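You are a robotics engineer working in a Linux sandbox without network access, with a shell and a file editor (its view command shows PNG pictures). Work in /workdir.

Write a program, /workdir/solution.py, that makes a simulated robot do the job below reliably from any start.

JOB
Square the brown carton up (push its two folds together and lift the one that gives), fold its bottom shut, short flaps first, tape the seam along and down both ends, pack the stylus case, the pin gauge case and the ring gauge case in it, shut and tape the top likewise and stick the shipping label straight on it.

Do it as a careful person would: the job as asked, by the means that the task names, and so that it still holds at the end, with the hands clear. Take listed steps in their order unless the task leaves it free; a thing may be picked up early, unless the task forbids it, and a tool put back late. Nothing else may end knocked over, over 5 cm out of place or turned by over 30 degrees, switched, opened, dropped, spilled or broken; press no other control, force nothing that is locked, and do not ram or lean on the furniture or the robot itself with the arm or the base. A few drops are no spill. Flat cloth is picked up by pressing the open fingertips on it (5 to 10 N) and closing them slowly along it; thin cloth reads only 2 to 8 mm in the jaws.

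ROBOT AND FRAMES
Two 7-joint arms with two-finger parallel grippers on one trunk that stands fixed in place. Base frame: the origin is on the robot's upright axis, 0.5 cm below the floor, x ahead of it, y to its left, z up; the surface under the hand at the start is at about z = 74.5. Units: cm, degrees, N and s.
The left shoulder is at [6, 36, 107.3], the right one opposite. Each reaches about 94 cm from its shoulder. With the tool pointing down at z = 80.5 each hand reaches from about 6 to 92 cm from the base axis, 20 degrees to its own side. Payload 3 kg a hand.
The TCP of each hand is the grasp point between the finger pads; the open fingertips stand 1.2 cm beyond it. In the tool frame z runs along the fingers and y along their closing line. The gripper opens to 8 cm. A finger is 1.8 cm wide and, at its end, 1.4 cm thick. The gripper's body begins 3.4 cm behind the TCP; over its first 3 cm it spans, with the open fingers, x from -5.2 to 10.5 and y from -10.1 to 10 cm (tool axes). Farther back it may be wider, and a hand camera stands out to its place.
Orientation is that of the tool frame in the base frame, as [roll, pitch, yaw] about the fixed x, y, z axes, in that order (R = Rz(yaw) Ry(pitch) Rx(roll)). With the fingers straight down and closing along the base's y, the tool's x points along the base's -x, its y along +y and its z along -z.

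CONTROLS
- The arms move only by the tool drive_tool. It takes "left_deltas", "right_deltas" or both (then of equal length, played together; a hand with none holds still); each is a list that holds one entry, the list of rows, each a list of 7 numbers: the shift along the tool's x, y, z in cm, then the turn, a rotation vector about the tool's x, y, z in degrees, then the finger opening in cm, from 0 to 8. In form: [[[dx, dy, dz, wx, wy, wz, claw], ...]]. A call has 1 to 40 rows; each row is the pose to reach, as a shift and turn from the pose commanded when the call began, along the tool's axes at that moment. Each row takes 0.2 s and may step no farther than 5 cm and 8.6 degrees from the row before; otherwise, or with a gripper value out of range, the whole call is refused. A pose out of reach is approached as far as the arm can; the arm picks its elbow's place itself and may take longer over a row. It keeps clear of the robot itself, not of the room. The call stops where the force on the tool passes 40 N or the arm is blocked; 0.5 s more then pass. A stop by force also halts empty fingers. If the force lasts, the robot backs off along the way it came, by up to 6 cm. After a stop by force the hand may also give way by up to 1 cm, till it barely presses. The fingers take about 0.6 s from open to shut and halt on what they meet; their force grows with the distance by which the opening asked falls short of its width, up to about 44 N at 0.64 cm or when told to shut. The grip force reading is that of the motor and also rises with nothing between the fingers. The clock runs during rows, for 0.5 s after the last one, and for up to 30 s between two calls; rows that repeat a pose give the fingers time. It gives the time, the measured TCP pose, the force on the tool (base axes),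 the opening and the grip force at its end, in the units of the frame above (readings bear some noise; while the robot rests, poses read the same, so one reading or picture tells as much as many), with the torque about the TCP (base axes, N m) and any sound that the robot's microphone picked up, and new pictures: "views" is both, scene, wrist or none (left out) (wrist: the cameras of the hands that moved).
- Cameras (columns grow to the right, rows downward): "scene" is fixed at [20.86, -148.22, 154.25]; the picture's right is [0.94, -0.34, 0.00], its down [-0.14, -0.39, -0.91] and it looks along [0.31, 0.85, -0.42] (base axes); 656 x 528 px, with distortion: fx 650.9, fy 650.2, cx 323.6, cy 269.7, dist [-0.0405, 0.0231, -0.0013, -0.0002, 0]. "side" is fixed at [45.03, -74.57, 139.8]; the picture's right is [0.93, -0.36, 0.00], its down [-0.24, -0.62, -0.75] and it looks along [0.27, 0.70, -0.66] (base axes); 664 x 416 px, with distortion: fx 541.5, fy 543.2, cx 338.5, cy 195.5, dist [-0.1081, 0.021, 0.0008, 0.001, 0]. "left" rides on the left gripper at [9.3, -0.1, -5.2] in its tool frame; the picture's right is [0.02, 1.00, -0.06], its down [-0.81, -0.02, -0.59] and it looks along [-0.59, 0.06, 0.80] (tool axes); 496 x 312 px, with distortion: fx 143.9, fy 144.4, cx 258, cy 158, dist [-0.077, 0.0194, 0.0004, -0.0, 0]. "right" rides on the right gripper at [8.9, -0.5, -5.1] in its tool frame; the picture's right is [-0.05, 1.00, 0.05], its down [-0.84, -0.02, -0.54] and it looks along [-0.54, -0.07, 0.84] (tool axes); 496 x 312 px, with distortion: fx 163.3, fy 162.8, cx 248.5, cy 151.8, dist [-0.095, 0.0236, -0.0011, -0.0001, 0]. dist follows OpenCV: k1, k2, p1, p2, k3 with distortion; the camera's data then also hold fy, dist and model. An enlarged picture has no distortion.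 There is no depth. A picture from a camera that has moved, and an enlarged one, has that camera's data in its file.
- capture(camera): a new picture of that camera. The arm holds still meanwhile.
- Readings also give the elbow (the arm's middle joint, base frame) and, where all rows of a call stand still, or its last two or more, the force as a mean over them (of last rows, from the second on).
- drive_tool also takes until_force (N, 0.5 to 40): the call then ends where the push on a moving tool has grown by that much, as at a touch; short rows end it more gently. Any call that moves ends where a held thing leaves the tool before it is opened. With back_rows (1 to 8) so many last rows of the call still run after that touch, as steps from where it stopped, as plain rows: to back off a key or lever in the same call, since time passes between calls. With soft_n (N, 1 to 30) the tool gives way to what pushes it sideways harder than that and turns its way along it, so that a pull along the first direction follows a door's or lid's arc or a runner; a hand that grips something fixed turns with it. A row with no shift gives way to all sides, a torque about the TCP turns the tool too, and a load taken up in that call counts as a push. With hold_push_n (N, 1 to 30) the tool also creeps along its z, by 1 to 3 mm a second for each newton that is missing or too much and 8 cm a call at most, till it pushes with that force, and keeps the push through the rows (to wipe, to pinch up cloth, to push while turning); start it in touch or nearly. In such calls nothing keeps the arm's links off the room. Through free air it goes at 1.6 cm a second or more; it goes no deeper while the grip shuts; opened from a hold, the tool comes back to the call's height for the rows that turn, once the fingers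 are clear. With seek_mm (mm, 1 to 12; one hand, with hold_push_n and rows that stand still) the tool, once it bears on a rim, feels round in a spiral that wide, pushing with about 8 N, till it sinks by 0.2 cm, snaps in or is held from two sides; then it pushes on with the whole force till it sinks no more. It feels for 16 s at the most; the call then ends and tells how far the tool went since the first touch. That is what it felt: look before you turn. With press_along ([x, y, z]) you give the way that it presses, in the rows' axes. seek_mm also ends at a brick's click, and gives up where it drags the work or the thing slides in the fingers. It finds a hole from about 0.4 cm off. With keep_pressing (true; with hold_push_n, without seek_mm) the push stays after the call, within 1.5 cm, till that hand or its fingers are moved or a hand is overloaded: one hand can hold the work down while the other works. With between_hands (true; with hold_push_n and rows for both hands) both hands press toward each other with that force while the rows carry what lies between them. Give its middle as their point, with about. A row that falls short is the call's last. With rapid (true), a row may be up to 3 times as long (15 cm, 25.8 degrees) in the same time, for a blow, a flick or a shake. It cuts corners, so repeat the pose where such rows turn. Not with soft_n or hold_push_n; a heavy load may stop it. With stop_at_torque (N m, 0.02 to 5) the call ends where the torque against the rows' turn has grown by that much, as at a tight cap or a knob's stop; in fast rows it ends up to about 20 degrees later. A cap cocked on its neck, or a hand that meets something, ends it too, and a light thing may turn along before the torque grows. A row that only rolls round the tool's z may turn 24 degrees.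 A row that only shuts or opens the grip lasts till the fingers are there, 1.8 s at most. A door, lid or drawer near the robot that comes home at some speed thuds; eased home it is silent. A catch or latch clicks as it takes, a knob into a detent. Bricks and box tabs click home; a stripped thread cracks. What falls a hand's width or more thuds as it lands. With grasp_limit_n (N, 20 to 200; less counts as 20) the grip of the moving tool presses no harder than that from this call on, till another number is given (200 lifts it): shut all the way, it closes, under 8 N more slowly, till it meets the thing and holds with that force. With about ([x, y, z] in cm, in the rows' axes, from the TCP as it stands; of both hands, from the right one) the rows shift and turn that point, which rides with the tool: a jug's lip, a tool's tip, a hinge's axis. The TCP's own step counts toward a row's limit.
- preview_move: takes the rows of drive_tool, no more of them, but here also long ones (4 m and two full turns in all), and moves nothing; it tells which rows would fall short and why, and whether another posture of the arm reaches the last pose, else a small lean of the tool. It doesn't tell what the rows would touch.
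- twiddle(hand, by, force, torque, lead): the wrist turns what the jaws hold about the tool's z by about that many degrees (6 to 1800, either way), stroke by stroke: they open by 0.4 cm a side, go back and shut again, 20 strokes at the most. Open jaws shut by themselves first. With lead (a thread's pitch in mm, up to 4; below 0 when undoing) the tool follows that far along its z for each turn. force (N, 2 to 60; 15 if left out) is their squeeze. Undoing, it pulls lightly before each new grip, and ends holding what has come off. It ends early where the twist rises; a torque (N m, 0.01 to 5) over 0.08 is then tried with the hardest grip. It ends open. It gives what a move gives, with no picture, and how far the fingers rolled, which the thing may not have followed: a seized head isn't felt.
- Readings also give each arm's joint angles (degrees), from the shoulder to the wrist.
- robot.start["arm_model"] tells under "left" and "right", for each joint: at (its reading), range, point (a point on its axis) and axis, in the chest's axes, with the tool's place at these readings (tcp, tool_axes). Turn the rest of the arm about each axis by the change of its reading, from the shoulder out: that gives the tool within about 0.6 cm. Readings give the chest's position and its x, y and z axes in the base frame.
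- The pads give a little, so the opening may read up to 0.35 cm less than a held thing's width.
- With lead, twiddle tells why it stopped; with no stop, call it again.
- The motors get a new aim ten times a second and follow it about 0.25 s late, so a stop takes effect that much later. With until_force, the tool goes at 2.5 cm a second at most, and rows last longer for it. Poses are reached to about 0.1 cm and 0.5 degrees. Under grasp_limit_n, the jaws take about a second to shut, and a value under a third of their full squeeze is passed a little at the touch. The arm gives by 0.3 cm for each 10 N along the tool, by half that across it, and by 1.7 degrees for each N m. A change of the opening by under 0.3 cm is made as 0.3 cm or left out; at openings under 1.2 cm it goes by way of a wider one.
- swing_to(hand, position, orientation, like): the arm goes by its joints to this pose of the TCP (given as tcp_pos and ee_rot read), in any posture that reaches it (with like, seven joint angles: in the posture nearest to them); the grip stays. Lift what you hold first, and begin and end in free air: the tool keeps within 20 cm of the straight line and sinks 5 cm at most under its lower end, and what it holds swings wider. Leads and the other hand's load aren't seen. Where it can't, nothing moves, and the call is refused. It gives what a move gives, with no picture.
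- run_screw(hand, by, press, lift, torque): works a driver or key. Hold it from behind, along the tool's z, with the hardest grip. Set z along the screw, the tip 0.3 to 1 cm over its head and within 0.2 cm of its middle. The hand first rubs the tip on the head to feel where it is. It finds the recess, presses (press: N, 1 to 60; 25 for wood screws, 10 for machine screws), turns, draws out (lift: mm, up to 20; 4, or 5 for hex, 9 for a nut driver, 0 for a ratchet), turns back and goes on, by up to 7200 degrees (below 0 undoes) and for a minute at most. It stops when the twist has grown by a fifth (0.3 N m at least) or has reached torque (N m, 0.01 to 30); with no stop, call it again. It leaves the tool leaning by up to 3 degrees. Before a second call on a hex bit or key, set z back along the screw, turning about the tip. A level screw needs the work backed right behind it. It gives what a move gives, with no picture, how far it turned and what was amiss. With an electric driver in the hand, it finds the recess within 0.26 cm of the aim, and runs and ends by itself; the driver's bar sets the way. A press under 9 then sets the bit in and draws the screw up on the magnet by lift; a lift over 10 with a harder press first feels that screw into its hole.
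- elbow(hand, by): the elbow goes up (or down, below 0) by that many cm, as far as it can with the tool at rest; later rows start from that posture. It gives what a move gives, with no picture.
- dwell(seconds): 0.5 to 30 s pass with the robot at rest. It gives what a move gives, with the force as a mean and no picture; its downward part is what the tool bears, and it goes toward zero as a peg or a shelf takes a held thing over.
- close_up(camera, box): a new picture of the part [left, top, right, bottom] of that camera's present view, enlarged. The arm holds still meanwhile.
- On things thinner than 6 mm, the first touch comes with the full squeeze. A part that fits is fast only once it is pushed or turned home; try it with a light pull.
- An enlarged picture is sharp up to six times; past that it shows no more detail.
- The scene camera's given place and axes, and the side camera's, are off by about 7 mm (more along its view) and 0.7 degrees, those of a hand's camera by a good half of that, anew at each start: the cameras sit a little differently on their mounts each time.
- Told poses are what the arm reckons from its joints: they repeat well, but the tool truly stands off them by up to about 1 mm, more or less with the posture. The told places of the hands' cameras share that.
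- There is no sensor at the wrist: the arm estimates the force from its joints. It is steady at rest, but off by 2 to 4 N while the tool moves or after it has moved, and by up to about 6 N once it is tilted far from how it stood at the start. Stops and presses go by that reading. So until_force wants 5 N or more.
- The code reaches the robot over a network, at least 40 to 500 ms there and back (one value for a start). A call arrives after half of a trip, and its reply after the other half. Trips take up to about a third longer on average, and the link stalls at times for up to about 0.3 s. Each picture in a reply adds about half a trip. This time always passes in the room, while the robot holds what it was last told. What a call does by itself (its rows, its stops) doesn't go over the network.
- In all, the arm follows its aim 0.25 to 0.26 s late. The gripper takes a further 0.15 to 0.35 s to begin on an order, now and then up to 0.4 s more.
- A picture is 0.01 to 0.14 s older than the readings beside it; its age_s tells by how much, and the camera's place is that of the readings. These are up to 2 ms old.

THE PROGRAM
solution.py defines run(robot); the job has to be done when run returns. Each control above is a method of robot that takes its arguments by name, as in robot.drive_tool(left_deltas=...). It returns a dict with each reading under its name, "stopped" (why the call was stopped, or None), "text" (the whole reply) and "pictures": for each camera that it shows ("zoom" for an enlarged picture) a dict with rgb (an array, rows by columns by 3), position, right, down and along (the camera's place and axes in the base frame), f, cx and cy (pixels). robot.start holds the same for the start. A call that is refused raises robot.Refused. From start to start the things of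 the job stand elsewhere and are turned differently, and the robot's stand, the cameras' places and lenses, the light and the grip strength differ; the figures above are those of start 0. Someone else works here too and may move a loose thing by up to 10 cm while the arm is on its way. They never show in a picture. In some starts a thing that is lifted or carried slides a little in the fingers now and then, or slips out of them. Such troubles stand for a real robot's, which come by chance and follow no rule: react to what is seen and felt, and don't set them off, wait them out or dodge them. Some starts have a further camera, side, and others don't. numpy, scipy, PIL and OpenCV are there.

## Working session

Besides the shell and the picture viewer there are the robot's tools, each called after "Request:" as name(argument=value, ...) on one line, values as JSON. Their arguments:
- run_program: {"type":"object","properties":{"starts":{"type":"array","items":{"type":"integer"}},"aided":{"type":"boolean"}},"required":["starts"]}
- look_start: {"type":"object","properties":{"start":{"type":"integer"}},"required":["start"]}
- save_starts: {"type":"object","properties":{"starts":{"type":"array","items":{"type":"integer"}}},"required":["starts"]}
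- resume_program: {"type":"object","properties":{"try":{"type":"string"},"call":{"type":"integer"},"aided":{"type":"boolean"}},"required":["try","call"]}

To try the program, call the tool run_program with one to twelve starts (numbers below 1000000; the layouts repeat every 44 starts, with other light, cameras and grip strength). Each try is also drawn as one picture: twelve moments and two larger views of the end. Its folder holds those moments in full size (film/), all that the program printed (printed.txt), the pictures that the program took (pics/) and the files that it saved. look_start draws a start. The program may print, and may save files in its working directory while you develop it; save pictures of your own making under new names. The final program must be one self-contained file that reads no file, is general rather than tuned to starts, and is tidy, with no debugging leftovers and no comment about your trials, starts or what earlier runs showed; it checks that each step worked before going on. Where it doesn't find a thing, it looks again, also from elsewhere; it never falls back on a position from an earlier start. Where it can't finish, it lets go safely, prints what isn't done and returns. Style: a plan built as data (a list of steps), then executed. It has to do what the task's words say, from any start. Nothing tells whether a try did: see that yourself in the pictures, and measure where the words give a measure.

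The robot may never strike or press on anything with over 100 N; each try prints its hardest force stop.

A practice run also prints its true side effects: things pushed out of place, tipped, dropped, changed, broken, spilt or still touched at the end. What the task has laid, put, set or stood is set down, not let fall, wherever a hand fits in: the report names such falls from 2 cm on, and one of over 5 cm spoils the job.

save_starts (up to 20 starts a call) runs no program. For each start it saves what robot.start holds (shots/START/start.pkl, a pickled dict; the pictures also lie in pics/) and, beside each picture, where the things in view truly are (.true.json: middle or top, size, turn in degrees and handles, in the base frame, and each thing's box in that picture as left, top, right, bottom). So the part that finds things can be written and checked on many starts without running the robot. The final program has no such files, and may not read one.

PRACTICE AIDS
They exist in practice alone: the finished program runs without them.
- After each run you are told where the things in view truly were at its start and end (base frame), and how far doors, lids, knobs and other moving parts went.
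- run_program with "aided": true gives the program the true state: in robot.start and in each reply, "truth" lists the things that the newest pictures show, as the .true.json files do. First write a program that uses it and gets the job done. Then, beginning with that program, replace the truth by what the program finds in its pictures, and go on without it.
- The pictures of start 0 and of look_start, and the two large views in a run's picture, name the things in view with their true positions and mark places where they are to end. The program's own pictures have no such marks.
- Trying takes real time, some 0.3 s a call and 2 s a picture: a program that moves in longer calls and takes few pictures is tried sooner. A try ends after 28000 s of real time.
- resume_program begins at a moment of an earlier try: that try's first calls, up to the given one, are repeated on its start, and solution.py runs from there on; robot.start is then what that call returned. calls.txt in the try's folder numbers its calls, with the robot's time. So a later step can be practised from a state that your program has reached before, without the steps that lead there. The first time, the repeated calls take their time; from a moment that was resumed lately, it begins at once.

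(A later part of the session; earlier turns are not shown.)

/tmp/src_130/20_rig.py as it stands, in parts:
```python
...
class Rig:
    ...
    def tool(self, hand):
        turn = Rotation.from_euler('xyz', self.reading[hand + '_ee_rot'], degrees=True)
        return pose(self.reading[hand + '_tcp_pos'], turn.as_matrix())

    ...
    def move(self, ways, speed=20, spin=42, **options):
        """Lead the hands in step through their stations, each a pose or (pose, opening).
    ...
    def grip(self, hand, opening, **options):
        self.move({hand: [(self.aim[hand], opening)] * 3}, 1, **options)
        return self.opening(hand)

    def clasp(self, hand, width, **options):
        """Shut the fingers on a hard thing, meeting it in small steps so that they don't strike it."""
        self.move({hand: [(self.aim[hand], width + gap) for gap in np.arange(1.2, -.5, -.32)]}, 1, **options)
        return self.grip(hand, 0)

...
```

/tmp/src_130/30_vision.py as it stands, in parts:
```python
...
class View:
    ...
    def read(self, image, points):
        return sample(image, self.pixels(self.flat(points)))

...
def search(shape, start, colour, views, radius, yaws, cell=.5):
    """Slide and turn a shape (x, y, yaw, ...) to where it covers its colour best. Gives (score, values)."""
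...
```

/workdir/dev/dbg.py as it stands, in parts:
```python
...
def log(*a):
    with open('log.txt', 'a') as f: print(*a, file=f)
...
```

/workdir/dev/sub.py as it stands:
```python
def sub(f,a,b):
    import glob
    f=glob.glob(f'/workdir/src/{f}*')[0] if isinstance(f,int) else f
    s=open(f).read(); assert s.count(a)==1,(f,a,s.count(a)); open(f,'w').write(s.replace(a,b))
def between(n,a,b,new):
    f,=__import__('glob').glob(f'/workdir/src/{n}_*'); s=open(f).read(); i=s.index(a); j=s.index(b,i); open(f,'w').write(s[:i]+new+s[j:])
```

```bash
cd /workdir && sed -n '168,175p;215,262p;329,366p;659,690p' /tmp/l.txt | cut -c1-130; grep -n "heard\|R\b" runs/130_start111/log.txt | sed -n 1,3p | cut -c1-200; ls runs/130_start111/film
```

```text
#174 r:[ 83.6 -59.2 96 ] g=8.0 
 tape gun found 1.62 89.26 -54.93 43.37 1.01 0.00 
#177 r:[ 85.9 -58.1 77.8] g=6.0 q=[ 131 -81 -131 65 -48 25 -53] 
#178 r:[ 85.9 -58 78 ] g=2.4 q=[ 131 -81 -130 65 -48 26 -53] stopped in row 4 (right hand): the held thing left the tool
!! Failed('stopped in row 4 (right hand): the held thing left the tool
#184 r:[ 37.9 -26.3 114 ] g=0.0 
 carton 0.81 52.22 1.62 5.64 88.93 85.00 46.54 
== 7 tape the bottom (call 186)
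 grasp 0.76 4.89 2.57 8.79 
#239 l:[43.3 1 98.8] g=8.0 
#240 l:[43.4 0.6 92.6] F=[-4 0 11] g=4.1 
#241 l:[43.4 0.7 92.4] F=[-2 -0 10] g=4.1 
#243 l:[43.4 0.6 92.3] F=[-1 1 12] g=4.1 
#244 l:[43.4 0.6 92.2] F=[-3 1 16] g=4.1 
#245 r:[ 68.4 3.6 105.2] g=2.2 
#246 r:[ 68 3.5 105.2] g=2.2 
#247 r:[ 67.6 3.5 105.3] g=2.2 
#248 r:[ 67.4 3.4 105.3] g=2.2 heard: rip
#249 r:[ 66.4 3.3 109.4] g=2.3 heard: rip, rip
#250 r:[ 60.3 2.8 111.5] g=2.2 
#251 r:[ 60.2 2.9 111.4] g=2.2 
#252 r:[ 60.3 2.8 111.2] g=2.2 
#253 r:[ 60.2 2.8 111 ] g=2.2 
#254 r:[ 60.2 2.8 110.8] g=2.2 
#255 r:[ 60.2 2.8 110.7] g=2.2 heard: rip
#256 r:[ 60.2 2.8 110.7] F=[-5 1 8] g=2.2 
#257 l:[52.5 7.8 92.5] g=7.0 
#258 l:[52.4 7.8 92.3] g=7.0 
#259 l:[52.5 7.8 92.3] F=[ 1 -1 7] g=7.0 
#260 l:[52.5 7.8 92.3] F=[ 1 -1 11] g=7.0 
#261 l:[52.6 7.8 92.2] F=[ 1 -1 19] g=7.0 
#262 l:[52.6 7.7 92.2] F=[ 1 -1 23] g=7.0 
#263 r:[ 41.4 0.9 110.7] g=2.2 heard: rip, rip
#264 r:[ 24.8 -0.5 103.8] g=2.2 q=[ 34 -31 15 174 132 64 -29] heard: snap
#265 r:[ 24 -0.5 102.2] g=2.2 q=[ 56 -28 -9 174 133 58 -43] 
#266 r:[ 24.4 -0.5 102.2] g=2.2 q=[ 56 -27 -9 173 132 59 -43] 
#267 r:[ 24.7 -0.5 102.2] g=2.2 q=[ 56 -27 -9 173 131 59 -42] 
#268 r:[ 25.1 -0.5 102.1] g=2.2 q=[ 55 -26 -10 172 131 60 -42] 
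#269 r:[ 25.6 -0.4 102.2] g=2.2 q=[ 55 -25 -10 172 130 60 -42] 
#270 r:[ 25.9 -0.3 102.3] F=[-7 1 -1] g=2.2 q=[ 55 -25 -10 171 130 60 -43] heard: rip
#271 r:[24.9 -0.2 95.7] F=[-12 1 10] g=2.5 q=[ 53 -7 -11 171 134 77 -67] 
#272 r:[25.5 0.6 95.3] F=[-8 -0 -4] g=2.2 q=[ 53 -5 -9 170 135 76 -64] 
#273 r:[25.9 -1.1 95.3] F=[-10 2 -2] g=2.2 q=[ 52 -7 -12 171 131 76 -63] heard: rip, rip
#274 r:[ 35.7 -0.1 104.4] F=[-14 -1 -0] g=2.2 heard: rip, rip, snap
#275 r:[ 30.5 -8.4 102.3] g=2.2 q=[ 46 -38 -9 171 83 38 25] 
#276 l:[52.2 9.9 97.5] g=7.0 
!! Failed('the tape has not run from end to end') ['tape_seam:1984']
#279 l:[52.2 9.8 97.5] g=7.0 r:[ 30.5 -8.4 102.3] g=2.2 q=[ 46 -38 -9 171 83 38 24] 
#280 l:[ 52 12.4 100.9] g=7.0 r:[ 30.5 -8.5 104.3] F=[-1 0 -6] g=2.2 q=[ 45 -41 -8 170 79 39 30] 
#281 r:[ 74.7 -48.2 85.1] g=2.2 
#282 r:[ 79.6 -52.6 80.3] g=2.2 
#283 r:[ 79.6 -52.6 77.1] g=2.2 
#284 r:[ 79.6 -52.6 77.1] g=5.2 
#285 r:[ 79 -53.2 83 ] g=5.2 
#286 r:[ 38 -26.6 114.4] g=0.0 
 carton 0.65 53.92 1.90 8.38 89.04 90.00 88.16 
 grasp 0.60 5.22 3.01 8.49 
#361 l:[47.7 1.1 97.5] g=8.0 
#362 l:[47.7 0.8 92.3] g=6.0 
#363 l:[47.8 0.8 92.3] g=6.0 
#365 l:[47.8 0.7 92.2] F=[-5 0 9] g=6.0 
#366 l:[47.8 0.6 92.2] F=[-6 0 13] g=6.0 
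#367 r:[ 72.4 5.9 104.7] g=2.2 
#368 r:[ 71.9 5.8 104.8] g=2.2 
#369 r:[ 71.6 5.7 104.8] g=2.2 
#370 r:[ 71.3 5.6 104.8] g=2.2 heard: rip
#371 r:[ 70.6 5.4 108.9] g=2.3 heard: rip
#372 r:[ 64.5 4.3 111.3] g=2.2 heard: rip
#373 r:[ 64.5 4.3 111.1] g=2.2 
#374 r:[ 64.5 4.3 110.9] g=2.2 
#375 r:[ 64.5 4.3 110.6] F=[-6 0 -3] g=2.2 
#376 r:[ 64.5 4.3 110.6] g=2.2 heard: rip
#377 r:[ 64.5 4.2 110.6] g=2.2 
#378 r:[ 64.4 4.2 110.6] F=[-4 -1 7] g=2.2 
#379 l:[56 8.8 92.5] g=7.0 
#380 l:[56 8.8 92.3] g=7.0 
#381 l:[56 8.8 92.3] g=7.0 
#382 l:[56.1 8.7 92.3] F=[-2 1 10] g=7.0 
#383 l:[56.1 8.7 92.3] F=[-1 1 18] g=7.0 
#384 r:[ 45.8 0.5 110.6] g=2.2 heard: rip, rip, rip
#385 r:[ 29.7 -2.4 103.9] e=1.13 g=2.2 
#386 r:[ 28.8 -2.6 102.4] e=1.18 g=2.2 q=[ 35 -21 -2 169 113 71 -35] 
#387 r:[ 29.2 -2.5 102.3] e=1.16 g=2.2 q=[ 35 -20 -2 168 113 71 -35] 
#388 r:[ 29.6 -2.5 102.3] e=1.14 g=2.2 
#389 r:[ 30 -2.4 102.2] e=1.06 F=[-6 4 -4] g=2.2 
#390 r:[ 30.4 -2.4 102.4] e=1.19 g=2.2 
#391 r:[ 30.7 -2.2 102.4] e=1.20 F=[-6 0 -0] g=2.2 heard: rip
#392 r:[29.4 -2.4 96.6] e=1.67 F=[-18 -0 9] g=2.5 
#393 r:[30 -1.5 96.2] e=1.19 g=2.2 
#394 r:[30.6 -3.2 96.2] e=1.16 g=2.2 heard: rip, rip
#395 r:[ 40.3 -1.2 104.8] F=[-12 -0 -1] g=2.2 heard: rip, snap
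#396 r:[ 35.9 -10.2 103.2] e=1.11 g=2.2 
#397 l:[55.7 10.8 97.5] g=7.0 
== 8 put the tape gun back (call 397)
 grasp 0.72 4.93 2.50 7.73 
#704 l:[53.8 -4.4 90.8] g=8.0 
#705 l:[53.8 -4.7 85.7] F=[-4 3 6] g=6.1 
#706 l:[53.8 -4.7 85.7] F=[-5 4 11] g=6.1 
#708 l:[53.8 -4.7 85.7] F=[-6 6 15] g=6.1 
#709 l:[53.8 -4.7 85.7] F=[-7 7 19] g=6.1 
#710 r:[78.7 -1.1 98 ] g=2.2 
#711 r:[78.2 -1.1 98.1] g=2.2 
#712 r:[78 -1.2 98 ] g=2.2 heard: rip
#713 r:[ 77.2 -1.3 102.3] g=2.2 heard: rip
#714 r:[ 70.6 -2 104.5] g=2.2 heard: rip
#715 r:[ 70.6 -2 104.4] g=2.2 
#716 r:[ 70.6 -2 104.4] F=[-6 1 8] g=2.2 heard: rip
#717 l:[62.7 2.7 85.8] g=7.0 
#718 l:[62.7 2.7 85.7] g=7.0 
#719 l:[62.8 2.7 85.7] F=[-2 -0 7] g=7.0 
#720 l:[62.8 2.7 85.7] F=[-2 -0 12] g=7.0 
#721 l:[62.9 2.7 85.7] F=[-2 0 17] g=7.0 
#722 l:[62.9 2.7 85.7] F=[-2 0 21] g=7.0 
#723 r:[ 51.9 -4.5 104.2] g=2.2 heard: rip, rip, rip, rip
#724 r:[35.4 -6.2 96.2] g=2.2 
#725 r:[34.6 -6.2 94.7] g=2.2 
#726 r:[34.9 -6.2 94.7] g=2.2 
#727 r:[35.3 -6.1 94.7] g=2.2 
#728 r:[35.7 -6.1 94.7] F=[-6 -0 -3] g=2.2 
#729 r:[36 -6 94.6] F=[-9 1 -2] g=2.2 heard: rip
#730 r:[34.8 -6.1 88.5] F=[-13 0 -3] g=2.2 heard: rip, rip, snap, rip
#731 r:[44.8 -4.8 97.5] F=[-13 -0 -3] g=2.3 heard: snap, rip, snap, rip, snap, rip, snap, rip
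#732 r:[ 41.1 -14.2 102.1] g=2.2 
#733 l:[62.5 4.7 90.8] g=7.0 
== 18 put the tape gun back (call 733)
#734 r:[ 77.9 -51.4 82.9] g=2.2 
247:#248 t=519.2 r:[ 67.4 3.4 105.3] e=0.35 F=[-1 1 -2] g=2.2  heard: rip
248:#249 t=522.1 r:[ 66.4 3.3 109.4] e=0.22 F=[ 2 1 -2] g=2.3  heard: rip, rip
254:#255 t=530.5 r:[ 60.2 2.8 110.7] e=0.32 F=[-5 2 3] g=2.2  heard: rip
00_0s.png
01_59s.png
02_111s.png
03_161s.png
04_279s.png
05_421s.png
06_659s.png
07_867s.png
08_1082s.png
09_1277s.png
10_1574s.png
11_1856s.png
```

View /workdir/runs/130_start111/film.png

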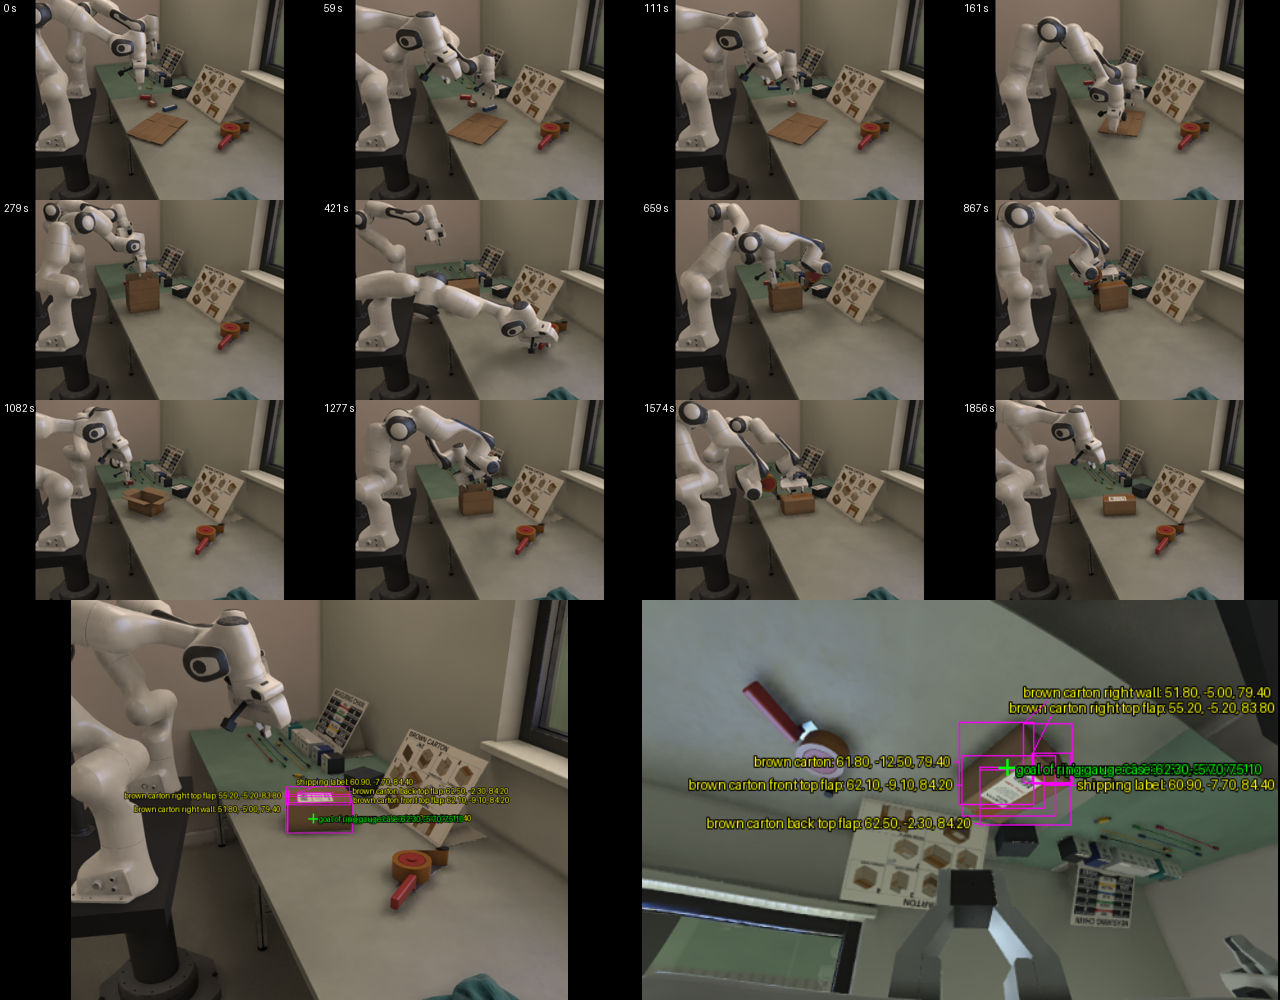

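```bash
cd /workdir && cat > dev/along.py <<'E'
import glob,re,sys,numpy as np
for f in sorted(sum((glob.glob(f'runs/{r}_*/log.txt') for r in sys.argv[1:]),[])):
    T=open(f).read()
    for m in re.finditer(r'== (7|17) tape.*?\n(.*?)(?=\n== )',T,re.S):
        b=m[2]; g=re.search(r'grasp [\d.]+ ([\d.]+) ([\d.]+) ([\d.]+)',b)
        if not g: continue
        L=[l for l in b[g.end():].split('\n') if l.startswith('#')]
        ks=[k for k,l in enumerate(L) if ' l:[' in l and 'g=7.0' in l and ' r:[' not in l]
        if not ks: continue
        a=ks[0]; e=a
        while e in ks: e+=1
        def F(l): return np.array(re.search(r'F=\[([^\]]*)\]',l)[1].split(),float)
        def P(l): return np.array(re.search(r':\[([^\]]*)\]',l)[1].split(),float)
        def E(l): return re.search(r'e=([\d.]+)',l)[1]
        s=lambda l: ''.join(w[0].upper() for w in re.findall(r'rip|snap',l))
        print(f[5:8]+'_'+f.split('start')[1][:-8],m[1],g[2],'press',[int(F(l)[2]) for l in L[a-5:a]],'left',int(F(L[e-1])[2]),'end',F(L[e]).astype(int),'dz',round(P(L[e])[2]-P(L[a-1])[2],1),s(L[e]),'|',F(L[e+1]).astype(int),s(L[e+1]))
E
python3 dev/along.py 130 129
```

```text
129_100 7 2.52 press [-5, -4, -4, 1, 7] left 20 end [ 1 -1 10] dz 0.0 RRRR | [ 0 -2 -6] 
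129_100 17 2.32 press [-3, -2, -5, 0, 7] left 19 end [ 2 -1  7] dz 0.0 RRRR | [ 3 -2 -4] 
129_101 7 2.38 press [-4, -3, -2, 3, 7] left 26 end [ 2  0 19] dz 0.0 RRRR | [-1 -2 -4] 
129_101 17 2.25 press [-4, -4, -2, 4, 9] left 29 end [ 1  0 12] dz 0.0 RRRR | [-2  0 -4] 
129_101 17 2.49 press [-5, -5, -4, 4, 9] left 28 end [ 0 -1 12] dz 0.0 RRRR | [-3 -1 -5] 
129_102 7 2.61 press [-8, -7, -6, -2, 3] left 18 end [-4 -2 -3] dz -0.2 RRRR | [-3 -1 -8] 
129_102 17 2.39 press [-9, -9, -8, -3, 3] left 18 end [-1 -2  1] dz 0.0 RRRR | [-2 -2 -9] 
129_89 7 2.50 press [-6, -5, -5, -2, 3] left 20 end [2 0 4] dz 0.0 RRRR | [ 0  1 -6] 
129_89 17 2.56 press [-7, -6, -6, -2, 4] left 20 end [3 1 4] dz 0.0 RRRR | [ 1  0 -6] 
129_92 7 2.65 press [-4, -5, -3, 3, 6] left 24 end [-7 -3 -1] dz -0.3 RRRR | [-4 -3 -4] 
129_92 17 2.53 press [-4, -5, -4, 3, 9] left 22 end [-5 -5 -1] dz -0.3 RRRR | [-2 -1 -4] 
129_93 7 2.53 press [-4, -3, -2, 3, 8] left 21 end [-2  0  0] dz -0.3 RRRR | [ 0  1 -4] 
129_93 17 2.28 press [-4, -3, -4, 1, 8] left 23 end [ 2  1 22] dz 0.0 RRRR | [ 0  1 -3] 
129_94 7 2.44 press [-9, -8, -7, -1, 5] left 28 end [-1 -3 -6] dz -0.5 RRRR | [ 1 -3 -9] 
129_94 17 2.53 press [-9, -9, -6, -1, 3] left 25 end [ 4 -1 12] dz -0.1 RRRR | [ 2 -2 -9] 
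129_96 7 2.66 press [-3, -4, -4, 1, 8] left 24 end [2 0 8] dz -0.1 RRRR | [ 2 -1 -4] 
129_96 17 2.64 press [-5, -3, -5, 2, 10] left 24 end [ 1 -2  2] dz 0.0 RRRR | [ 2  0 -4] 
129_97 7 2.57 press [-5, -5, -4, -2, 4] left 19 end [ 3  1 -4] dz -0.2 RRRR | [ 2  2 -4] 
129_97 17 2.75 press [-5, -5, -5, -1, 5] left 25 end [ 6  1 14] dz -0.1 RRRR | [ 3  1 -6] 
129_98 7 2.45 press [-7, -7, -4, 0, 4] left 23 end [-1  0 13] dz 0.0 RRRR | [-2 -2 -6] 
129_98 17 2.41 press [-7, -7, -5, 2, 7] left 19 end [ 2 -1 12] dz 0.0 RRRR | [ 1 -3 -7] 
129_99 7 2.57 press [-5, -4, -5, 0, 7] left 20 end [-2  3 11] dz 0.0 RRRR | [-2  4 -2] 
129_99 17 2.51 press [-4, -3, -1, 5, 10] left 22 end [ 0  5 18] dz 0.0 RRRR | [-2  3 -3] 
130_103 7 2.39 press [-6, -6, -5, 1, 8] left 23 end [ 0 -1  4] dz 0.0 RRRR | [ 0 -2 -4] 
130_103 17 2.51 press [-7, -8, -6, 1, 3] left 20 end [ 2 -2  6] dz 0.0 RRRR | [ 0 -3 -4] 
130_104 7 2.69 press [-1, -2, -2, 4, 10] left 25 end [ 0 -2  1] dz -0.4 RRRR | [ 1 -4  0] 
130_104 17 2.57 press [0, -2, 0, 5, 10] left 20 end [ 1 -2  0] dz -0.4 RRRR | [ 4 -4 -1] 
130_110 7 2.42 press [-5, -4, -3, -1, 4] left 22 end [4 2 6] dz 0.0 RRRR | [ 3  3 -5] 
130_110 17 2.36 press [-4, -4, -3, 2, 9] left 22 end [ 2  2 -1] dz -0.3 RRRR | [ 5  3 -5] 
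130_111 7 2.57 press [-5, -4, -4, 3, 8] left 23 end [-4  0 -3] dz 0.0 RR | [-4  3 -3] S
130_111 7 2.87 press [-3, -5, -1, 4, 6] left 17 end [-4  3 -3] dz 0.2 RR | [-4  2 -2] S
130_111 7 3.01 press [-4, -3, -1, 3, 7] left 18 end [-5  3 -3] dz 0.0 RRR | [-4  2 -5] 
130_111 17 2.67 press [-1, -2, -3, 2, 8] left 16 end [-5  0 -2] dz 0.1 RR | [-5  2 -2] S
130_111 17 2.82 press [-2, -3, -3, 4, 9] left 20 end [-4  1 -2] dz 0.3 RRS | [-6  1 -2] 
130_111 17 2.50 press [-3, -5, -4, -1, 8] left 21 end [-5  2 -2] dz -0.2 RRRR | [-4  0 -3] 
130_112 7 2.46 press [-6, -6, -4, 1, 5] left 22 end [1 2 9] dz 0.0 RRRR | [-2  0 -5] 
130_114 7 2.53 press [-3, -2, -1, 4, 10] left 27 end [ 0 -1 -1] dz -0.4 RRRR | [ 3 -1 -2] 
130_114 17 2.57 press [-4, -4, -4, 2, 7] left 25 end [ 2 -1  8] dz -0.1 RRRR | [ 1 -1 -3] 
130_115 7 2.50 press [-2, -2, 0, 5, 11] left 19 end [-2  1 -1] dz -0.4 RRRR | [ 2  0 -2] 
130_115 17 2.57 press [-4, -2, -3, 1, 9] left 20 end [ 4  1 12] dz -0.1 RRRR | [ 2  2 -4] 
130_116 7 2.50 press [-3, -1, -1, 5, 9] left 18 end [ 3 -2  8] dz 0.0 RRRR | [ 2 -2 -1] 
130_116 17 2.53 press [-3, -2, -2, 4, 10] left 20 end [ 4 -1 13] dz -0.1 RRRR | [ 2 -3 -2] 
130_117 7 2.42 press [-4, -4, 0, 4, 8] left 28 end [2 3 0] dz -0.3 RRRR | [ 5  4 -4] 
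130_117 17 2.51 press [-5, -5, -2, 3, 8] left 22 end [ 3  4 -1] dz -0.4 RRRR | [ 6  4 -2] 
130_118 7 2.44 press [-4, -4, -3, 3, 6] left 24 end [-1  0  1] dz -0.2 RRRR | [ 1  0 -4] 
130_118 17 2.42 press [-4, -4, -3, 2, 6] left 25 end [3 1 8] dz -0.1 RRRR | [ 1  0 -4] 
130_91 7 2.51 press [-2, -2, -1, 2, 7] left 20 end [0 1 0] dz -0.3 RRRR | [ 2  1 -2] 
130_91 17 2.50 press [-3, -2, -1, 5, 10] left 27 end [ 4  1 10] dz -0.1 RRRR | [ 1  1 -2] 
```

```bash
cd /workdir && for n in 238 245 250 256 262 263 264 265 378 383 384 385 716 722 723 724; do grep "^#$n " runs/130_start111/log.txt | cut -c1-200; done; grep -m3 "Size\|size" runs/130_start111/log.txt; grep -m1 "   carton" runs/130_start111/log.txt;  grep -m1 "   carton" runs/130_start112/log.txt; sed -n 1,200p dev/devlog.py 2>/dev/null | head -60; ls dev
```

```text
#245 t=516.6 r:[ 68.4 3.6 105.2] e=0.22 F=[-4 2 -3] g=2.2  
#250 t=526.2 r:[ 60.3 2.8 111.5] e=0.12 F=[-4 2 -4] g=2.2  
#256 t=531.4 r:[ 60.2 2.8 110.7] e=0.51 F=[-5 1 8] g=2.2  
#262 t=542.0 l:[52.6 7.7 92.2] e=0.85 F=[ 1 -1 23] g=7.0  
#263 t=547.4 r:[ 41.4 0.9 110.7] e=0.51 F=[-4 0 -3] g=2.2  heard: rip, rip
#264 t=556.1 r:[ 24.8 -0.5 103.8] e=0.85 F=[-4 3 -3] g=2.2 q=[ 34 -31 15 174 132 64 -29]  heard: snap
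#265 t=557.9 r:[ 24 -0.5 102.2] e=0.83 F=[-5 2 -2] g=2.2 q=[ 56 -28 -9 174 133 58 -43]  
#378 t=815.2 r:[ 64.4 4.2 110.6] e=0.65 F=[-4 -1 7] g=2.2  
#383 t=825.1 l:[56.1 8.7 92.3] e=0.65 F=[-1 1 18] g=7.0  
#384 t=830.6 r:[ 45.8 0.5 110.6] e=0.67 F=[-5 3 -3] g=2.2  heard: rip, rip, rip
#385 t=839.3 r:[ 29.7 -2.4 103.9] e=1.13 F=[-4 2 -5] g=2.2  
#716 t=1691.8 r:[ 70.6 -2 104.4] e=0.21 F=[-6 1 8] g=2.2  heard: rip
#722 t=1702.5 l:[62.9 2.7 85.7] e=0.98 F=[-2 0 21] g=7.0  
#723 t=1708.0 r:[ 51.9 -4.5 104.2] e=0.15 F=[-5 2 -2] g=2.2  heard: rip, rip, rip, rip
#724 t=1716.7 r:[35.4 -6.2 96.2] e=0.05 F=[-4 -0 -3] g=2.2  
   carton 0.96 58.52 -28.77 -129.56 74.35 34.04 23.34 13.32 
   carton 0.99 54.89 -27.10 -111.00 73.00 33.70 24.65 15.00 
along.py
bmap.py
c1.py
cal.py
dbg.py
dbg2.py
dry.py
e1.py
e2.py
e3.py
e4.py
f1.py
f2.py
f3.py
g1.py
g2.py
g3.py
g4.py
g5.py
g6.py
kin.py
l1.py
l2.py
lat.py
lay.py
lib0.py
off.py
pk.py
prev.py
prev2.py
s1.py
s2.py
s3.py
s4.py
s5.py
sat.py
sub.py
surv.py
t1.py
t2.py
t3.py
t4.py
t5.py
tape.py
u.py
v1.py
x_gun.py
x_gun2.py
```

```bash
cd /workdir; cat build.py | sed -n 1,200p | cut -c1-220 | head -110
```

```text
#!/usr/bin/env python3
"""build.py final | [from=RUN:STEP] [last=N] [go] [keep]"""
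import sys, glob, base64, pickle, py_compile
src = ''.join(open(f).read() for f in sorted(glob.glob('/workdir/src/*.py')))
opt = dict((a.split('=') + [1])[:2] for a in sys.argv[1:])
if 'final' in opt:
    src = src.replace("    def report(self, *_):\n        pass\n\n", "")
    src = ''.join(l for l in src.splitlines(True) if 'self.report(' not in l and '# dev' not in l)
else:
    state, first = '', 0
    if 'from' in opt:
        r, first = opt['from'].split(':'); d = min(glob.glob(f'/workdir/runs/{r}*'), key=len); raw = open(f'{d}/state_{first}.pkl', 'rb').read()
        state = base64.b64encode(raw).decode(); print('resume', d, 'call', pickle.loads(raw)[-1])
    src += f"\nSTATE={state!r}\nFIRST={first};LAST={opt.get('last', 99)};STOP={'go' not in opt};KEEP={'keep' in opt}\n" + open('/workdir/dev/dbg.py').read() + open('/workdir/dev/dbg2.py').read()
open('/workdir/solution.py', 'w').write(src); py_compile.compile('/workdir/solution.py', doraise=True)
```

```bash
cd /workdir && sed -n '/^#211 /,/^#245 /p' runs/130_start111/log.txt | grep "^#" | grep "r:\[" | sed -E 's/ l:\[[^]]*\] e=[0-9.]* F=\[[^]]*\] g=[0-9.]*//' | cut -c1-210;  sed -n '/^#348 /,/^#367 /p' runs/130_start111/log.txt | grep "^#" | grep "r:\[" | sed -E 's/ l:\[[^]]*\] e=[0-9.]* F=\[[^]]*\] g=[0-9.]*//' | cut -c1-210
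```

```text
#211 t=438.6 r:[ 83.7 -58.3 96.2] e=0.04 F=[0 1 1] g=8.0  
#214 t=444.9 r:[ 86 -57.7 77.8] e=0.10 F=[-2 0 0] g=6.0 q=[ 134 -79 -133 64 -47 29 -55]  
#215 t=447.9 r:[ 86 -57.6 77.9] e=0.08 F=[-2 1 2] g=2.2 q=[ 134 -79 -133 64 -47 29 -55]  
#216 t=449.1 r:[ 86 -57.6 77.8] e=0.10 F=[ 1 -0 2] g=2.2 q=[ 134 -79 -133 64 -47 29 -55]  
#217 t=452.6 r:[ 72.1 -58.8 77.9] e=0.07 F=[1 0 3] g=2.2  
#218 t=454.3 r:[ 72.1 -58.8 77.8] e=0.04 F=[-1 0 1] g=6.0  
#219 t=455.1 r:[ 72.1 -58.8 81.8] e=0.06 F=[ 0 0 -0] g=6.0  
#220 t=458.6 r:[ 78 -52.5 91.8] e=0.09 F=[-0 2 -0] g=8.0 q=[ 129 -55 -128 80 -39 60 -43]  
#221 t=460.5 r:[ 78 -52.4 113.3] e=0.09 F=[ 0 0 -1] g=8.0 q=[ 133 -47 -121 60 -33 85 -46]  
#223 t=469.0 r:[ 78.1 -52.4 92 ] e=0.14 F=[-2 2 1] g=8.0  
#226 t=473.9 r:[ 79.1 -53.1 91.9] e=0.05 F=[-1 0 1] g=8.0  
#229 t=478.7 r:[ 79.1 -53 80.9] e=0.16 F=[-1 1 -0] g=6.0  
#230 t=481.0 r:[ 79.4 -52.6 77 ] e=0.11 F=[-1 2 1] g=6.0  
#231 t=483.3 r:[ 79.5 -52.7 77 ] e=0.09 F=[0 2 2] g=2.2  
#232 t=484.5 r:[ 79.4 -52.6 77 ] e=0.08 F=[1 1 1] g=2.2  
#233 t=486.3 r:[ 79.3 -52.8 82.9] e=0.12 F=[-1 1 -5] g=2.2  
#234 t=493.4 r:[ 71.2 -4.2 103 ] e=0.20 F=[-4 3 -3] g=2.2  
#235 t=495.0 r:[ 70.5 3.7 104.9] e=0.32 F=[-6 2 -5] g=2.2  
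#245 t=516.6 r:[ 68.4 3.6 105.2] e=0.22 F=[-4 2 -3] g=2.2  
#348 t=757.4 r:[ 79.2 -53 92 ] e=0.25 F=[-0 1 0] g=8.0  
#351 t=761.9 r:[ 79.3 -53.1 81 ] e=0.31 F=[-0 1 0] g=6.0  
#352 t=764.2 r:[ 79.6 -52.6 77.1] e=0.29 F=[-2 1 1] g=6.0  
#353 t=766.5 r:[ 79.6 -52.7 77.1] e=0.27 F=[-1 2 1] g=2.2  
#354 t=767.9 r:[ 79.6 -52.7 77.1] e=0.25 F=[-3 0 4] g=2.2  
#355 t=769.3 r:[ 79.4 -52.9 83 ] e=0.21 F=[-2 0 -4] g=2.2  
#356 t=776.6 r:[ 75.8 -1.2 102.9] e=0.14 F=[-3 1 -3] g=2.2  
#357 t=778.5 r:[ 74.3 6.6 104.7] e=0.14 F=[-4 2 -3] g=2.2  
#367 t=800.4 r:[ 72.4 5.9 104.7] e=0.17 F=[-4 2 -4] g=2.2  
```

```bash
cd /workdir && cat dev/dbg.py | cut -c1-260; cat dev/dbg2.py | cut -c1-260; cat sq.sh
```

```text
# ================= development layer
import pickle, base64, traceback, time
np.set_printoptions(precision=2, suppress=True, linewidth=200)
def log(*a):
    with open('log.txt', 'a') as f: print(*a, file=f)
DBG = {'n': 0, 'truth': {}, 'fresh': {}, 'views': []}
_call, _drive, _look = Rig.call, Rig.drive, Rig.look
def call(self, control, **kw):
    DBG['n'] += 1
    r = _call(self, control, **kw)
    if r.get('truth'):
        DBG['fresh'] = {t['name']: t for t in r['truth']}; DBG['truth'].update(DBG['fresh'])
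    if control == 'swing_to': log(f"#{DBG['n']} t={r['t']} swing", kw['hand'], np.array(r[kw['hand'] + '_joint angles']).round())
    return r
def drive(self, paths, options):
    try: return _drive(self, paths, options)
    finally:
        r = self.reading; msg = f"#{DBG['n']} t={r['t']}"
        for h, p in paths.items():
            e = apart(p[-1][0], self.tool(h))
            msg += f" {h[0]}:{self.tool(h)[:3,3].round(1)} e={e[0]:.2f} F={self.force(h).round()} g={self.opening(h):.1f}"
            q = np.array(r[h + '_joint angles'])
            if min((q - [-166, -99, -166, 6, -165, -33, -209]).min(), ([166, 99, 166, 174, 165, 179, 119] - q).min()) < 6 or abs(q[0]) > 125: msg += f" q={q.round()}"
            if r[h + '_elbow'][1] * SIDE[h] < 16: msg += f" el={np.round(r[h + '_elbow'])}"
        skip = ('stops so far', 't:', 'left_', 'right_', 'chest', 'truth')
        extra = ' | '.join(l for l in r['text'].split('\n') if l and not l.startswith(skip) and 'joints allow' not in l)
        log(' '.join(msg.replace('. ', ' ').replace('.]', ']').split()), angles(), 'TOUCH' if 'as was asked' in extra else extra[:220])
def angles():
    return ' '.join(f"{''.join(w[0] for w in n[13:].split()[:2])}={t['now']:.0f}" for n, t in sorted(DBG['fresh'].items()) if 'now' in t and n.startswith('brown') and abs(t['now']) > 1.6 and n[13:] not in ('back wall',) and not (abs(t['now'] - 90) < 1.2 and ('
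def place():
    t = DBG['fresh'].get('brown carton inside')
    if not t: return ''
    now = np.r_[t.get('centre', t.get('top')), t['yaw']]
    if abs(now - DBG.get('place', 0)).max() < .25: return ''
    DBG['place'] = now
    return ' @' + ','.join(f'{v:g}' for v in now)
def look(self, hand, at=None):
    v = _look(self, hand, at); v.n = DBG['n']
    DBG['views'].append((DBG['n'], hand, v.picture, v.tool, self.opening(hand), dict(DBG['fresh'])))
    return v
Rig.call, Rig.drive, Rig.look = call, drive, look
from PIL import Image
def report(self, what, score, values, shape, views):
    w = what.replace(' found', ''); t = DBG['truth'].get(w) or DBG['truth'].get('red ' + w) or (what == 'carton' and self.state == 'standing' and DBG['fresh'].get('brown carton inside'))
    log(f'   {what} {score:.2f}', ' '.join(f'{v:.2f}' for v in values), *(['| true', t.get('centre', t.get('top')), t['yaw']] if t else []), angles() if what == 'carton' else '')
    if views: pickle.dump((what, self.state, self.size and tuple(self.size), self.rim, self.carton, values, [(v.picture, v.tool, v.clear > .5, {k: x for k, x in v.eye.items() if k != 'last'}) for v in views], dict(DBG['truth'])), open(f'rep_{views[-1].n:03d}_{
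    for v in views:
        im = v.picture['rgb'].copy(); bodies = shape(values); c = np.concatenate(bodies)
        a, b, s, n = outline(bodies, v)
        for p in v.pixels(v.flat(c[a] + s * (c[b] - c[a]))):
            if abs(p).max() < 5000: cv2.circle(im, tuple(int(round(x)) for x in p), 1, (0, 255, 0), -1)
        Image.fromarray(im).save(f"fit_{v.n:03d}_{what.split()[0]}.jpg")
Worker.report = report
def dump(packer, k):
    rig = packer.rig; state = dict(packer.__dict__); del state['rig']
    eyes = {h: {a: b for a, b in e.items() if a != 'last'} for h, e in rig.eyes.items()}
    if state['bench']: state['bench'] = state['bench'].__dict__
    state['held'] = {h: tuple(l) for h, l in state['held'].items()}
    if state['size']: state['size'] = tuple(state['size'])
    pickle.dump((state, rig.aim, rig.claw, eyes, DBG['n']), open(f'state_{k}.pkl', 'wb'))
_init = Packer.__init__
def init(self, robot):
    _init(self, robot)
    if STATE:
        state, self.rig.aim, self.rig.claw, self.rig.eyes, DBG['n'] = pickle.loads(base64.b64decode(STATE))
        self.__dict__.update(state)
        for h in HANDS:
            if apart(self.rig.aim[h], self.rig.tool(h))[0] > 1.2: self.rig.aim[h], self.rig.claw[h] = self.rig.tool(h), round(self.rig.opening(h), 1)
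        if 'homes' in state:
            six = lambda v: np.r_[v, 0][:6]
            self.gun_home = six(self.homes[GUN]) if GUN in self.homes else None; self.held = {h: (*l, six(self.homes[l[0]])) for h, l in self.held.items()}; del self.homes
            if self.bench: self.bench['things'] = {n: six(v) for n, v in self.bench['things'].items()}
        self.held = {h: Load(*l) for h, l in self.held.items()}
        if self.size: self.size = Size(*self.size)
        if self.bench: b = Bench.__new__(Bench); b.__dict__ = self.bench; self.bench = b
Packer.__init__ = init
def peek(rig, p, r, cam='scene'):
    pic = DBG.get(cam) or DBG.setdefault(cam, rig.call('capture', camera=cam)['pictures'][cam])
    d = np.asarray(p) - pic['position']; z = d @ pic['along']; c = np.array([d @ pic['right'], d @ pic['down']]) / z * pic['f'] + [pic['cx'], pic['cy']]
    size = np.array(pic['rgb'].shape[1::-1]); half = size * min(pic['f'] * r / z / size[1], .5); c = np.clip(c, half, size - half)
    rig.call('close_up', camera=cam, box=[int(x) for x in np.r_[c - half, c + half]])
def wrapped(k, step):
    def action(packer, *a):
        if DBG.get('step') != k: dump(packer, k)
        DBG['step'] = k
        log(f"== {k} {step.what} (call {DBG['n']})")
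        try: return step.action(packer, *a)
        except Exception as e:
            log('!!', repr(e)[:300] if isinstance(e, Failed) else traceback.format_exc()[-900:], [f'{f.name}:{f.lineno}' for f in traceback.extract_tb(e.__traceback__)][1:5])
            if packer.carton is not None: peek(packer.rig, packer.carton[[0, 1, 3]] + 10 * Z, 28)
            if STOP: raise KeyboardInterrupt
            raise
    return step._replace(action=action)
PLAN = [wrapped(k, s) for k, s in enumerate(PLAN)][FIRST:LAST]
_run = run
def run(robot):
    packers = []
    def keep(self, robot): init(self, robot); packers.append(self)
    Packer.__init__ = keep
    try:
        _run(robot); dump(packers[0], DBG.get('step', 98) + 1); log(f"== end (call {DBG['n']})")
    except KeyboardInterrupt: pass
    except Exception: log('!! crash', traceback.format_exc()[-600:])
    if KEEP: pickle.dump(DBG, open('data.pkl', 'wb'))
#!/bin/bash
# squeeze log lines
sed -E 's/ el=\[[^]]*\]//g; s/ t=[0-9.]*//; s/ [lr]w=[0-9]*//g; s/ +/ /g; s/\(the readings.*//; s/; the commanded.*//' | cut -c1-${1:-200}
```

```bash
cd /workdir && grep -h -o "the commanded.*" runs/1[23]*/log.txt | cut -c1-150 | sed -E 's/[0-9.]+/N/g' | sort | uniq -c | sort -rn | head -5; grep -h -o "[a-z ]*out of reach.*" runs/130*/log.txt | sed -E 's/[0-9.]+/N/g' | cut -c1-220| sort | uniq -c | sort -rn | head -5
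cat > /tmp/e.py <<'E'
exec(open('dev/sub.py').read())
sub('dev/dbg.py','''            q = np.array(r[h + '_joint angles'])\n''','''            msg += ' a=<%.1f,%.1f,%.1f>' % tuple(Rotation.from_matrix(self.tool(h)[:3,:3] @ p[-1][0][:3,:3].T).as_rotvec(degrees=True)) + ' d=<%.2f,%.2f,%.2f>' % tuple((self.tool(h) - p[-1][0])[:3, 3]) + 'J' * (f'{h} hand out of reach' in r['text'])
            q = np.array(r[h + '_joint angles'])\n''')
sub('sq.sh',"s/ t=[0-9.]*//;","s/ t=[0-9.]*//; s/ [ad]=<[^>]*>//g;")
E
python3 /tmp/e.py; ./build.py from=130_start111:7 last=8 go
```

```text
     81 the commanded pose is now the measured one
     10 the commanded pose is now the measured one') ['clear_bench:N', 'set_aside:N', 'set_down:N', 'reach:N']
      8 the commanded pose is now the measured one') ['tape_seam:N', 'raise_gun:N', 'travel:N', 'move:N']
      7 the commanded pose is now the measured one') ['tape_seam:N', 'raise_gun:N', 'take:N', 'move:N']
      5 the commanded pose is now the measured one') ['return_gun:N', 'set_down:N', 'reach:N', 'travel:N']
      9   right hand out of reach, approached as far as the arm can: row N (row N: joint N, N at its end (N is at the shoulder); short by N cm and N degrees)
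      2   left hand out of reach, approached as far as the arm can: row N (row N: joint N, N at its end (N is at the shoulder); short by N cm and N degrees)
resume /workdir/runs/130_start111 call 173
```

Request:
resume_program(try="130_start111", call=173)

```text
start 111: the program ran to its end; ended at 578 s after 103 calls; force stops 0; side effects: none; picture: runs/131_start111/film.png
truly, at the start (base frame, cm): brown carton middle [62.7, -23.7, 74.5], turned -130.0 degrees; stylus case middle [70.0, -4.7, 75.6], turned -153.0 degrees; brown carton inside top [59.4, -21.0, 81.3], turned -130.0 degrees; pin gauge case middle [55.8, 17.5, 75.8], turned 160.0 degrees; ring gauge case middle [59.0, 4.0, 75.9], turned -70.0 degrees; shipping label middle [82.3, 19.3, 81.8], turned -59.0 degrees; brown carton back bottom flap middle [47.8, -28.6, 75.3], turned to 0.0 degrees (shut 90.0, open 0.0); brown carton right bottom flap middle [45.8, -31.7, 74.7], turned to -0.0 degrees (shut 90.0, open 0.0); brown carton back wall middle [54.2, -33.9, 75.3], turned to 178.0 degrees (shut 90.0, open 0.0); brown carton right wall middle [51.8, -36.7, 74.7], turned to 2.0 degrees (shut 90.0, open 0.0); brown carton back top flap middle [60.5, -39.2, 75.3], turned to 0.0 degrees (shut 90.0, open 0.0); brown carton right top flap middle [57.9, -41.8, 74.7], turned to -0.0 degrees (shut 90.0, open 0.0); brown carton front bottom flap middle [56.3, -18.4, 74.5], turned to 0.0 degrees (shut 90.0, open 0.0); brown carton left bottom flap middle [59.0, -15.8, 75.1], turned to 0.0 degrees (shut 90.0, open 0.0); brown carton left wall middle [65.0, -20.9, 75.1], turned to 2.0 degrees (shut 90.0, open 0.0); brown carton front top flap middle [69.0, -29.0, 74.5], turned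 to 0.0 degrees (shut 90.0, open 0.0)
truly, at the end (base frame, cm): brown carton middle [51.5, 8.7, 85.9], turned -175.0 degrees; stylus case middle [48.5, 40.0, 75.6], turned 176.0 degrees; pin gauge case middle [44.2, 54.0, 75.8], turned -170.0 degrees; ring gauge case middle [52.1, 25.9, 75.9], turned -100.0 degrees; shipping label middle [82.3, 19.3, 81.8], turned -59.0 degrees; brown carton front bottom flap middle [51.7, 6.2, 93.1], turned to 48.2 degrees (shut 90.0, open 0.0); brown carton back bottom flap middle [52.4, -2.6, 93.3], turned to 42.8 degrees (shut 90.0, open 0.0); brown carton right bottom flap middle [45.0, 1.2, 90.6], turned to 86.2 degrees (shut 90.0, open 0.0); brown carton back wall middle [52.7, -4.9, 85.9], turned to 90.5 degrees (shut 90.0, open 0.0); brown carton right wall middle [41.6, 0.9, 85.9], turned to 89.5 degrees (shut 90.0, open 0.0); brown carton left bottom flap middle [59.1, 2.6, 90.6], turned to 86.7 degrees (shut 90.0, open 0.0); brown carton front top flap middle [51.5, 8.6, 77.6], turned to 1.7 degrees (shut 90.0, open 0.0); brown carton back top flap middle [52.7, -4.9, 77.6], turned to -0.0 degrees (shut 90.0, open 0.0)
truly, parts that move: brown carton back bottom flap turns from 90 (shut) to 0 (open) degrees: 0 at the start, 0 to 84.4 on the way, 42.8 at the end; brown carton right bottom flap turns from 90 (shut) to 0 (open) degrees: -0 at the start, -4.3 to 110.2 on the way, 86.2 at the end; brown carton back wall turns from 90 (shut) to 0 (open) degrees: 178 at the start, 45 to 178 on the way, 90.5 at the end; brown carton right wall turns from 90 (shut) to 0 (open) degrees: 2 at the start, 2 to 135 on the way, 89.5 at the end; brown carton back top flap turns from 90 (shut) to 0 (open) degrees: 0 at the start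, -0.9 to 3.9 on the way, -0 at the end; brown carton right top flap turns from 90 (shut) to 0 (open) degrees: -0 at the start, -0 to -0 on the way, -0 at the end; brown carton front bottom flap turns from 90 (shut) to 0 (open) degrees: 0 at the start, -1.3 to 86.4 on the way, 48.2 at the end; brown carton left bottom flap turns from 90 (shut) to 0 (open) degrees: 0 at the start, 0 to 103.9 on the way, 86.7 at the end
Could not tape the bottom: stopped in row 4 (right hand): the held thing left the tool; the commanded pose is now the measured one.
Could not tape the bottom: stopped in row 4 (right hand): the held thing left the tool; the commanded pose is now the measured one.
Could not tape the bottom: stopped in row 4 (right hand): the held thing left the tool; the commanded pose is now the measured one.
Could not tape the bottom: stopped in row 4 (right hand): the held thing left the tool; the commanded pose is now the measured one.
Could not tape the bottom: stopped in row 4 (right hand): the held thing left the tool; the commanded pose is now the measured one.
Could not tape the bottom: stopped in row 4 (right hand): the held thing left the tool; the commanded pose is now the measured one.
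Could not tape the bottom: stopped in row 4 (right hand): the held thing left the tool; the commanded pose is now the measured one.
Could not tape the bottom: stopped in row 4 (right hand): the held thing left the tool; the commanded pose is now the measured one.
Not done: tape the bottom.
```

```bash
cd /workdir && cat > /tmp/e.py <<'E'
exec(open('dev/sub.py').read())
sub(20,'''        self.move({hand: [(self.aim[hand], width + gap) for gap in np.arange(1.2, -.5, -.32)]}, 1, **options)
        return self.grip(hand, 0)''','''        with suppress(Failed):  # a thing that shifts as they meet it ends the call early
            self.move({hand: [(self.aim[hand], width + gap) for gap in np.arange(1.2, -.5, -.32)]}, 1, **options)
        return self.grip(hand, 0)''')
E
grep -c "shifts as they meet" src/20_rig.py || python3 /tmp/e.py; ./build.py from=130_start111:7 last=10 go
```

```text
0
resume /workdir/runs/130_start111 call 173
```

Request:
resume_program(try="130_start111", call=173)

```text
start 111: the program ran to its end; ended at 562 s after 80 calls; force stops 0; side effects: none; picture: runs/132_start111/film.png
truly, at the start (base frame, cm): brown carton middle [62.7, -23.7, 74.5], turned -130.0 degrees; stylus case middle [70.0, -4.7, 75.6], turned -153.0 degrees; brown carton inside top [59.4, -21.0, 81.3], turned -130.0 degrees; pin gauge case middle [55.8, 17.5, 75.8], turned 160.0 degrees; ring gauge case middle [59.0, 4.0, 75.9], turned -70.0 degrees; shipping label middle [82.3, 19.3, 81.8], turned -59.0 degrees; brown carton back bottom flap middle [47.8, -28.6, 75.3], turned to 0.0 degrees (shut 90.0, open 0.0); brown carton right bottom flap middle [45.8, -31.7, 74.7], turned to -0.0 degrees (shut 90.0, open 0.0); brown carton back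 wall middle [54.2, -33.9, 75.3], turned to 178.0 degrees (shut 90.0, open 0.0); brown carton right wall middle [51.8, -36.7, 74.7], turned to 2.0 degrees (shut 90.0, open 0.0); brown carton back top flap middle [60.5, -39.2, 75.3], turned to 0.0 degrees (shut 90.0, open 0.0); brown carton right top flap middle [57.9, -41.8, 74.7], turned to -0.0 degrees (shut 90.0, open 0.0); brown carton front bottom flap middle [56.3, -18.4, 74.5], turned to 0.0 degrees (shut 90.0, open 0.0); brown carton left bottom flap middle [59.0, -15.8, 75.1], turned to 0.0 degrees (shut 90.0, open 0.0); brown carton left wall middle [65.0, -20.9, 75.1], turned to 2.0 degrees (shut 90.0, open 0.0); brown carton front top flap middle [69.0, -29.0, 74.5], turned to 0.0 degrees (shut 90.0, open 0.0)
truly, at the end (base frame, cm): brown carton middle [58.0, 5.1, 79.4], turned -56.0 degrees; stylus case middle [48.5, 40.0, 75.6], turned 176.0 degrees; brown carton inside top [52.3, 1.3, 75.1], turned -56.0 degrees; pin gauge case middle [44.2, 54.0, 75.8], turned -170.0 degrees; ring gauge case middle [52.1, 25.9, 75.9], turned -100.0 degrees; shipping label middle [82.3, 19.3, 81.8], turned -59.0 degrees; brown carton left top flap middle [46.4, 10.0, 87.2], turned to 0.0 degrees (shut 90.0, open 0.0); brown carton back top flap middle [46.6, -2.5, 87.6], turned to -0.1 degrees (shut 90.0, open 0.0); brown carton right top flap middle [58.2, -7.4, 87.2], turned to -0.0 degrees (shut 90.0, open 0.0); brown carton left wall middle [46.4, 10.0, 79.4], turned to 89.7 degrees (shut 90.0, open 0.0); brown carton front top flap middle [57.9, 5.1, 87.6], turned to 1.1 degrees (shut 90.0, open 0.0); brown carton back wall middle [46.6, -2.5, 79.4], turned to 90.3 degrees (shut 90.0, open 0.0); brown carton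 right wall middle [58.1, -7.4, 79.4], turned to 89.7 degrees (shut 90.0, open 0.0)
truly, parts that move: brown carton back bottom flap turns from 90 (shut) to 0 (open) degrees: 0 at the start, 0 to 90.3 on the way, 90.2 at the end; brown carton right bottom flap turns from 90 (shut) to 0 (open) degrees: -0 at the start, -4.3 to 110.2 on the way, 89.9 at the end; brown carton back wall turns from 90 (shut) to 0 (open) degrees: 178 at the start, 45 to 178 on the way, 90.3 at the end; brown carton right wall turns from 90 (shut) to 0 (open) degrees: 2 at the start, 2 to 135 on the way, 89.7 at the end; brown carton back top flap turns from 90 (shut) to 0 (open) degrees: 0 at the start, -0.9 to 3.9 on the way, -0.1 at the end; brown carton right top flap turns from 90 (shut) to 0 (open) degrees: -0 at the start, -0 to -0 on the way, -0 at the end; brown carton front bottom flap turns from 90 (shut) to 0 (open) degrees: 0 at the start, -1.3 to 90.4 on the way, 90.3 at the end; brown carton left bottom flap turns from 90 (shut) to 0 (open) degrees: 0 at the start, 0 to 103.9 on the way, 89.9 at the end
```

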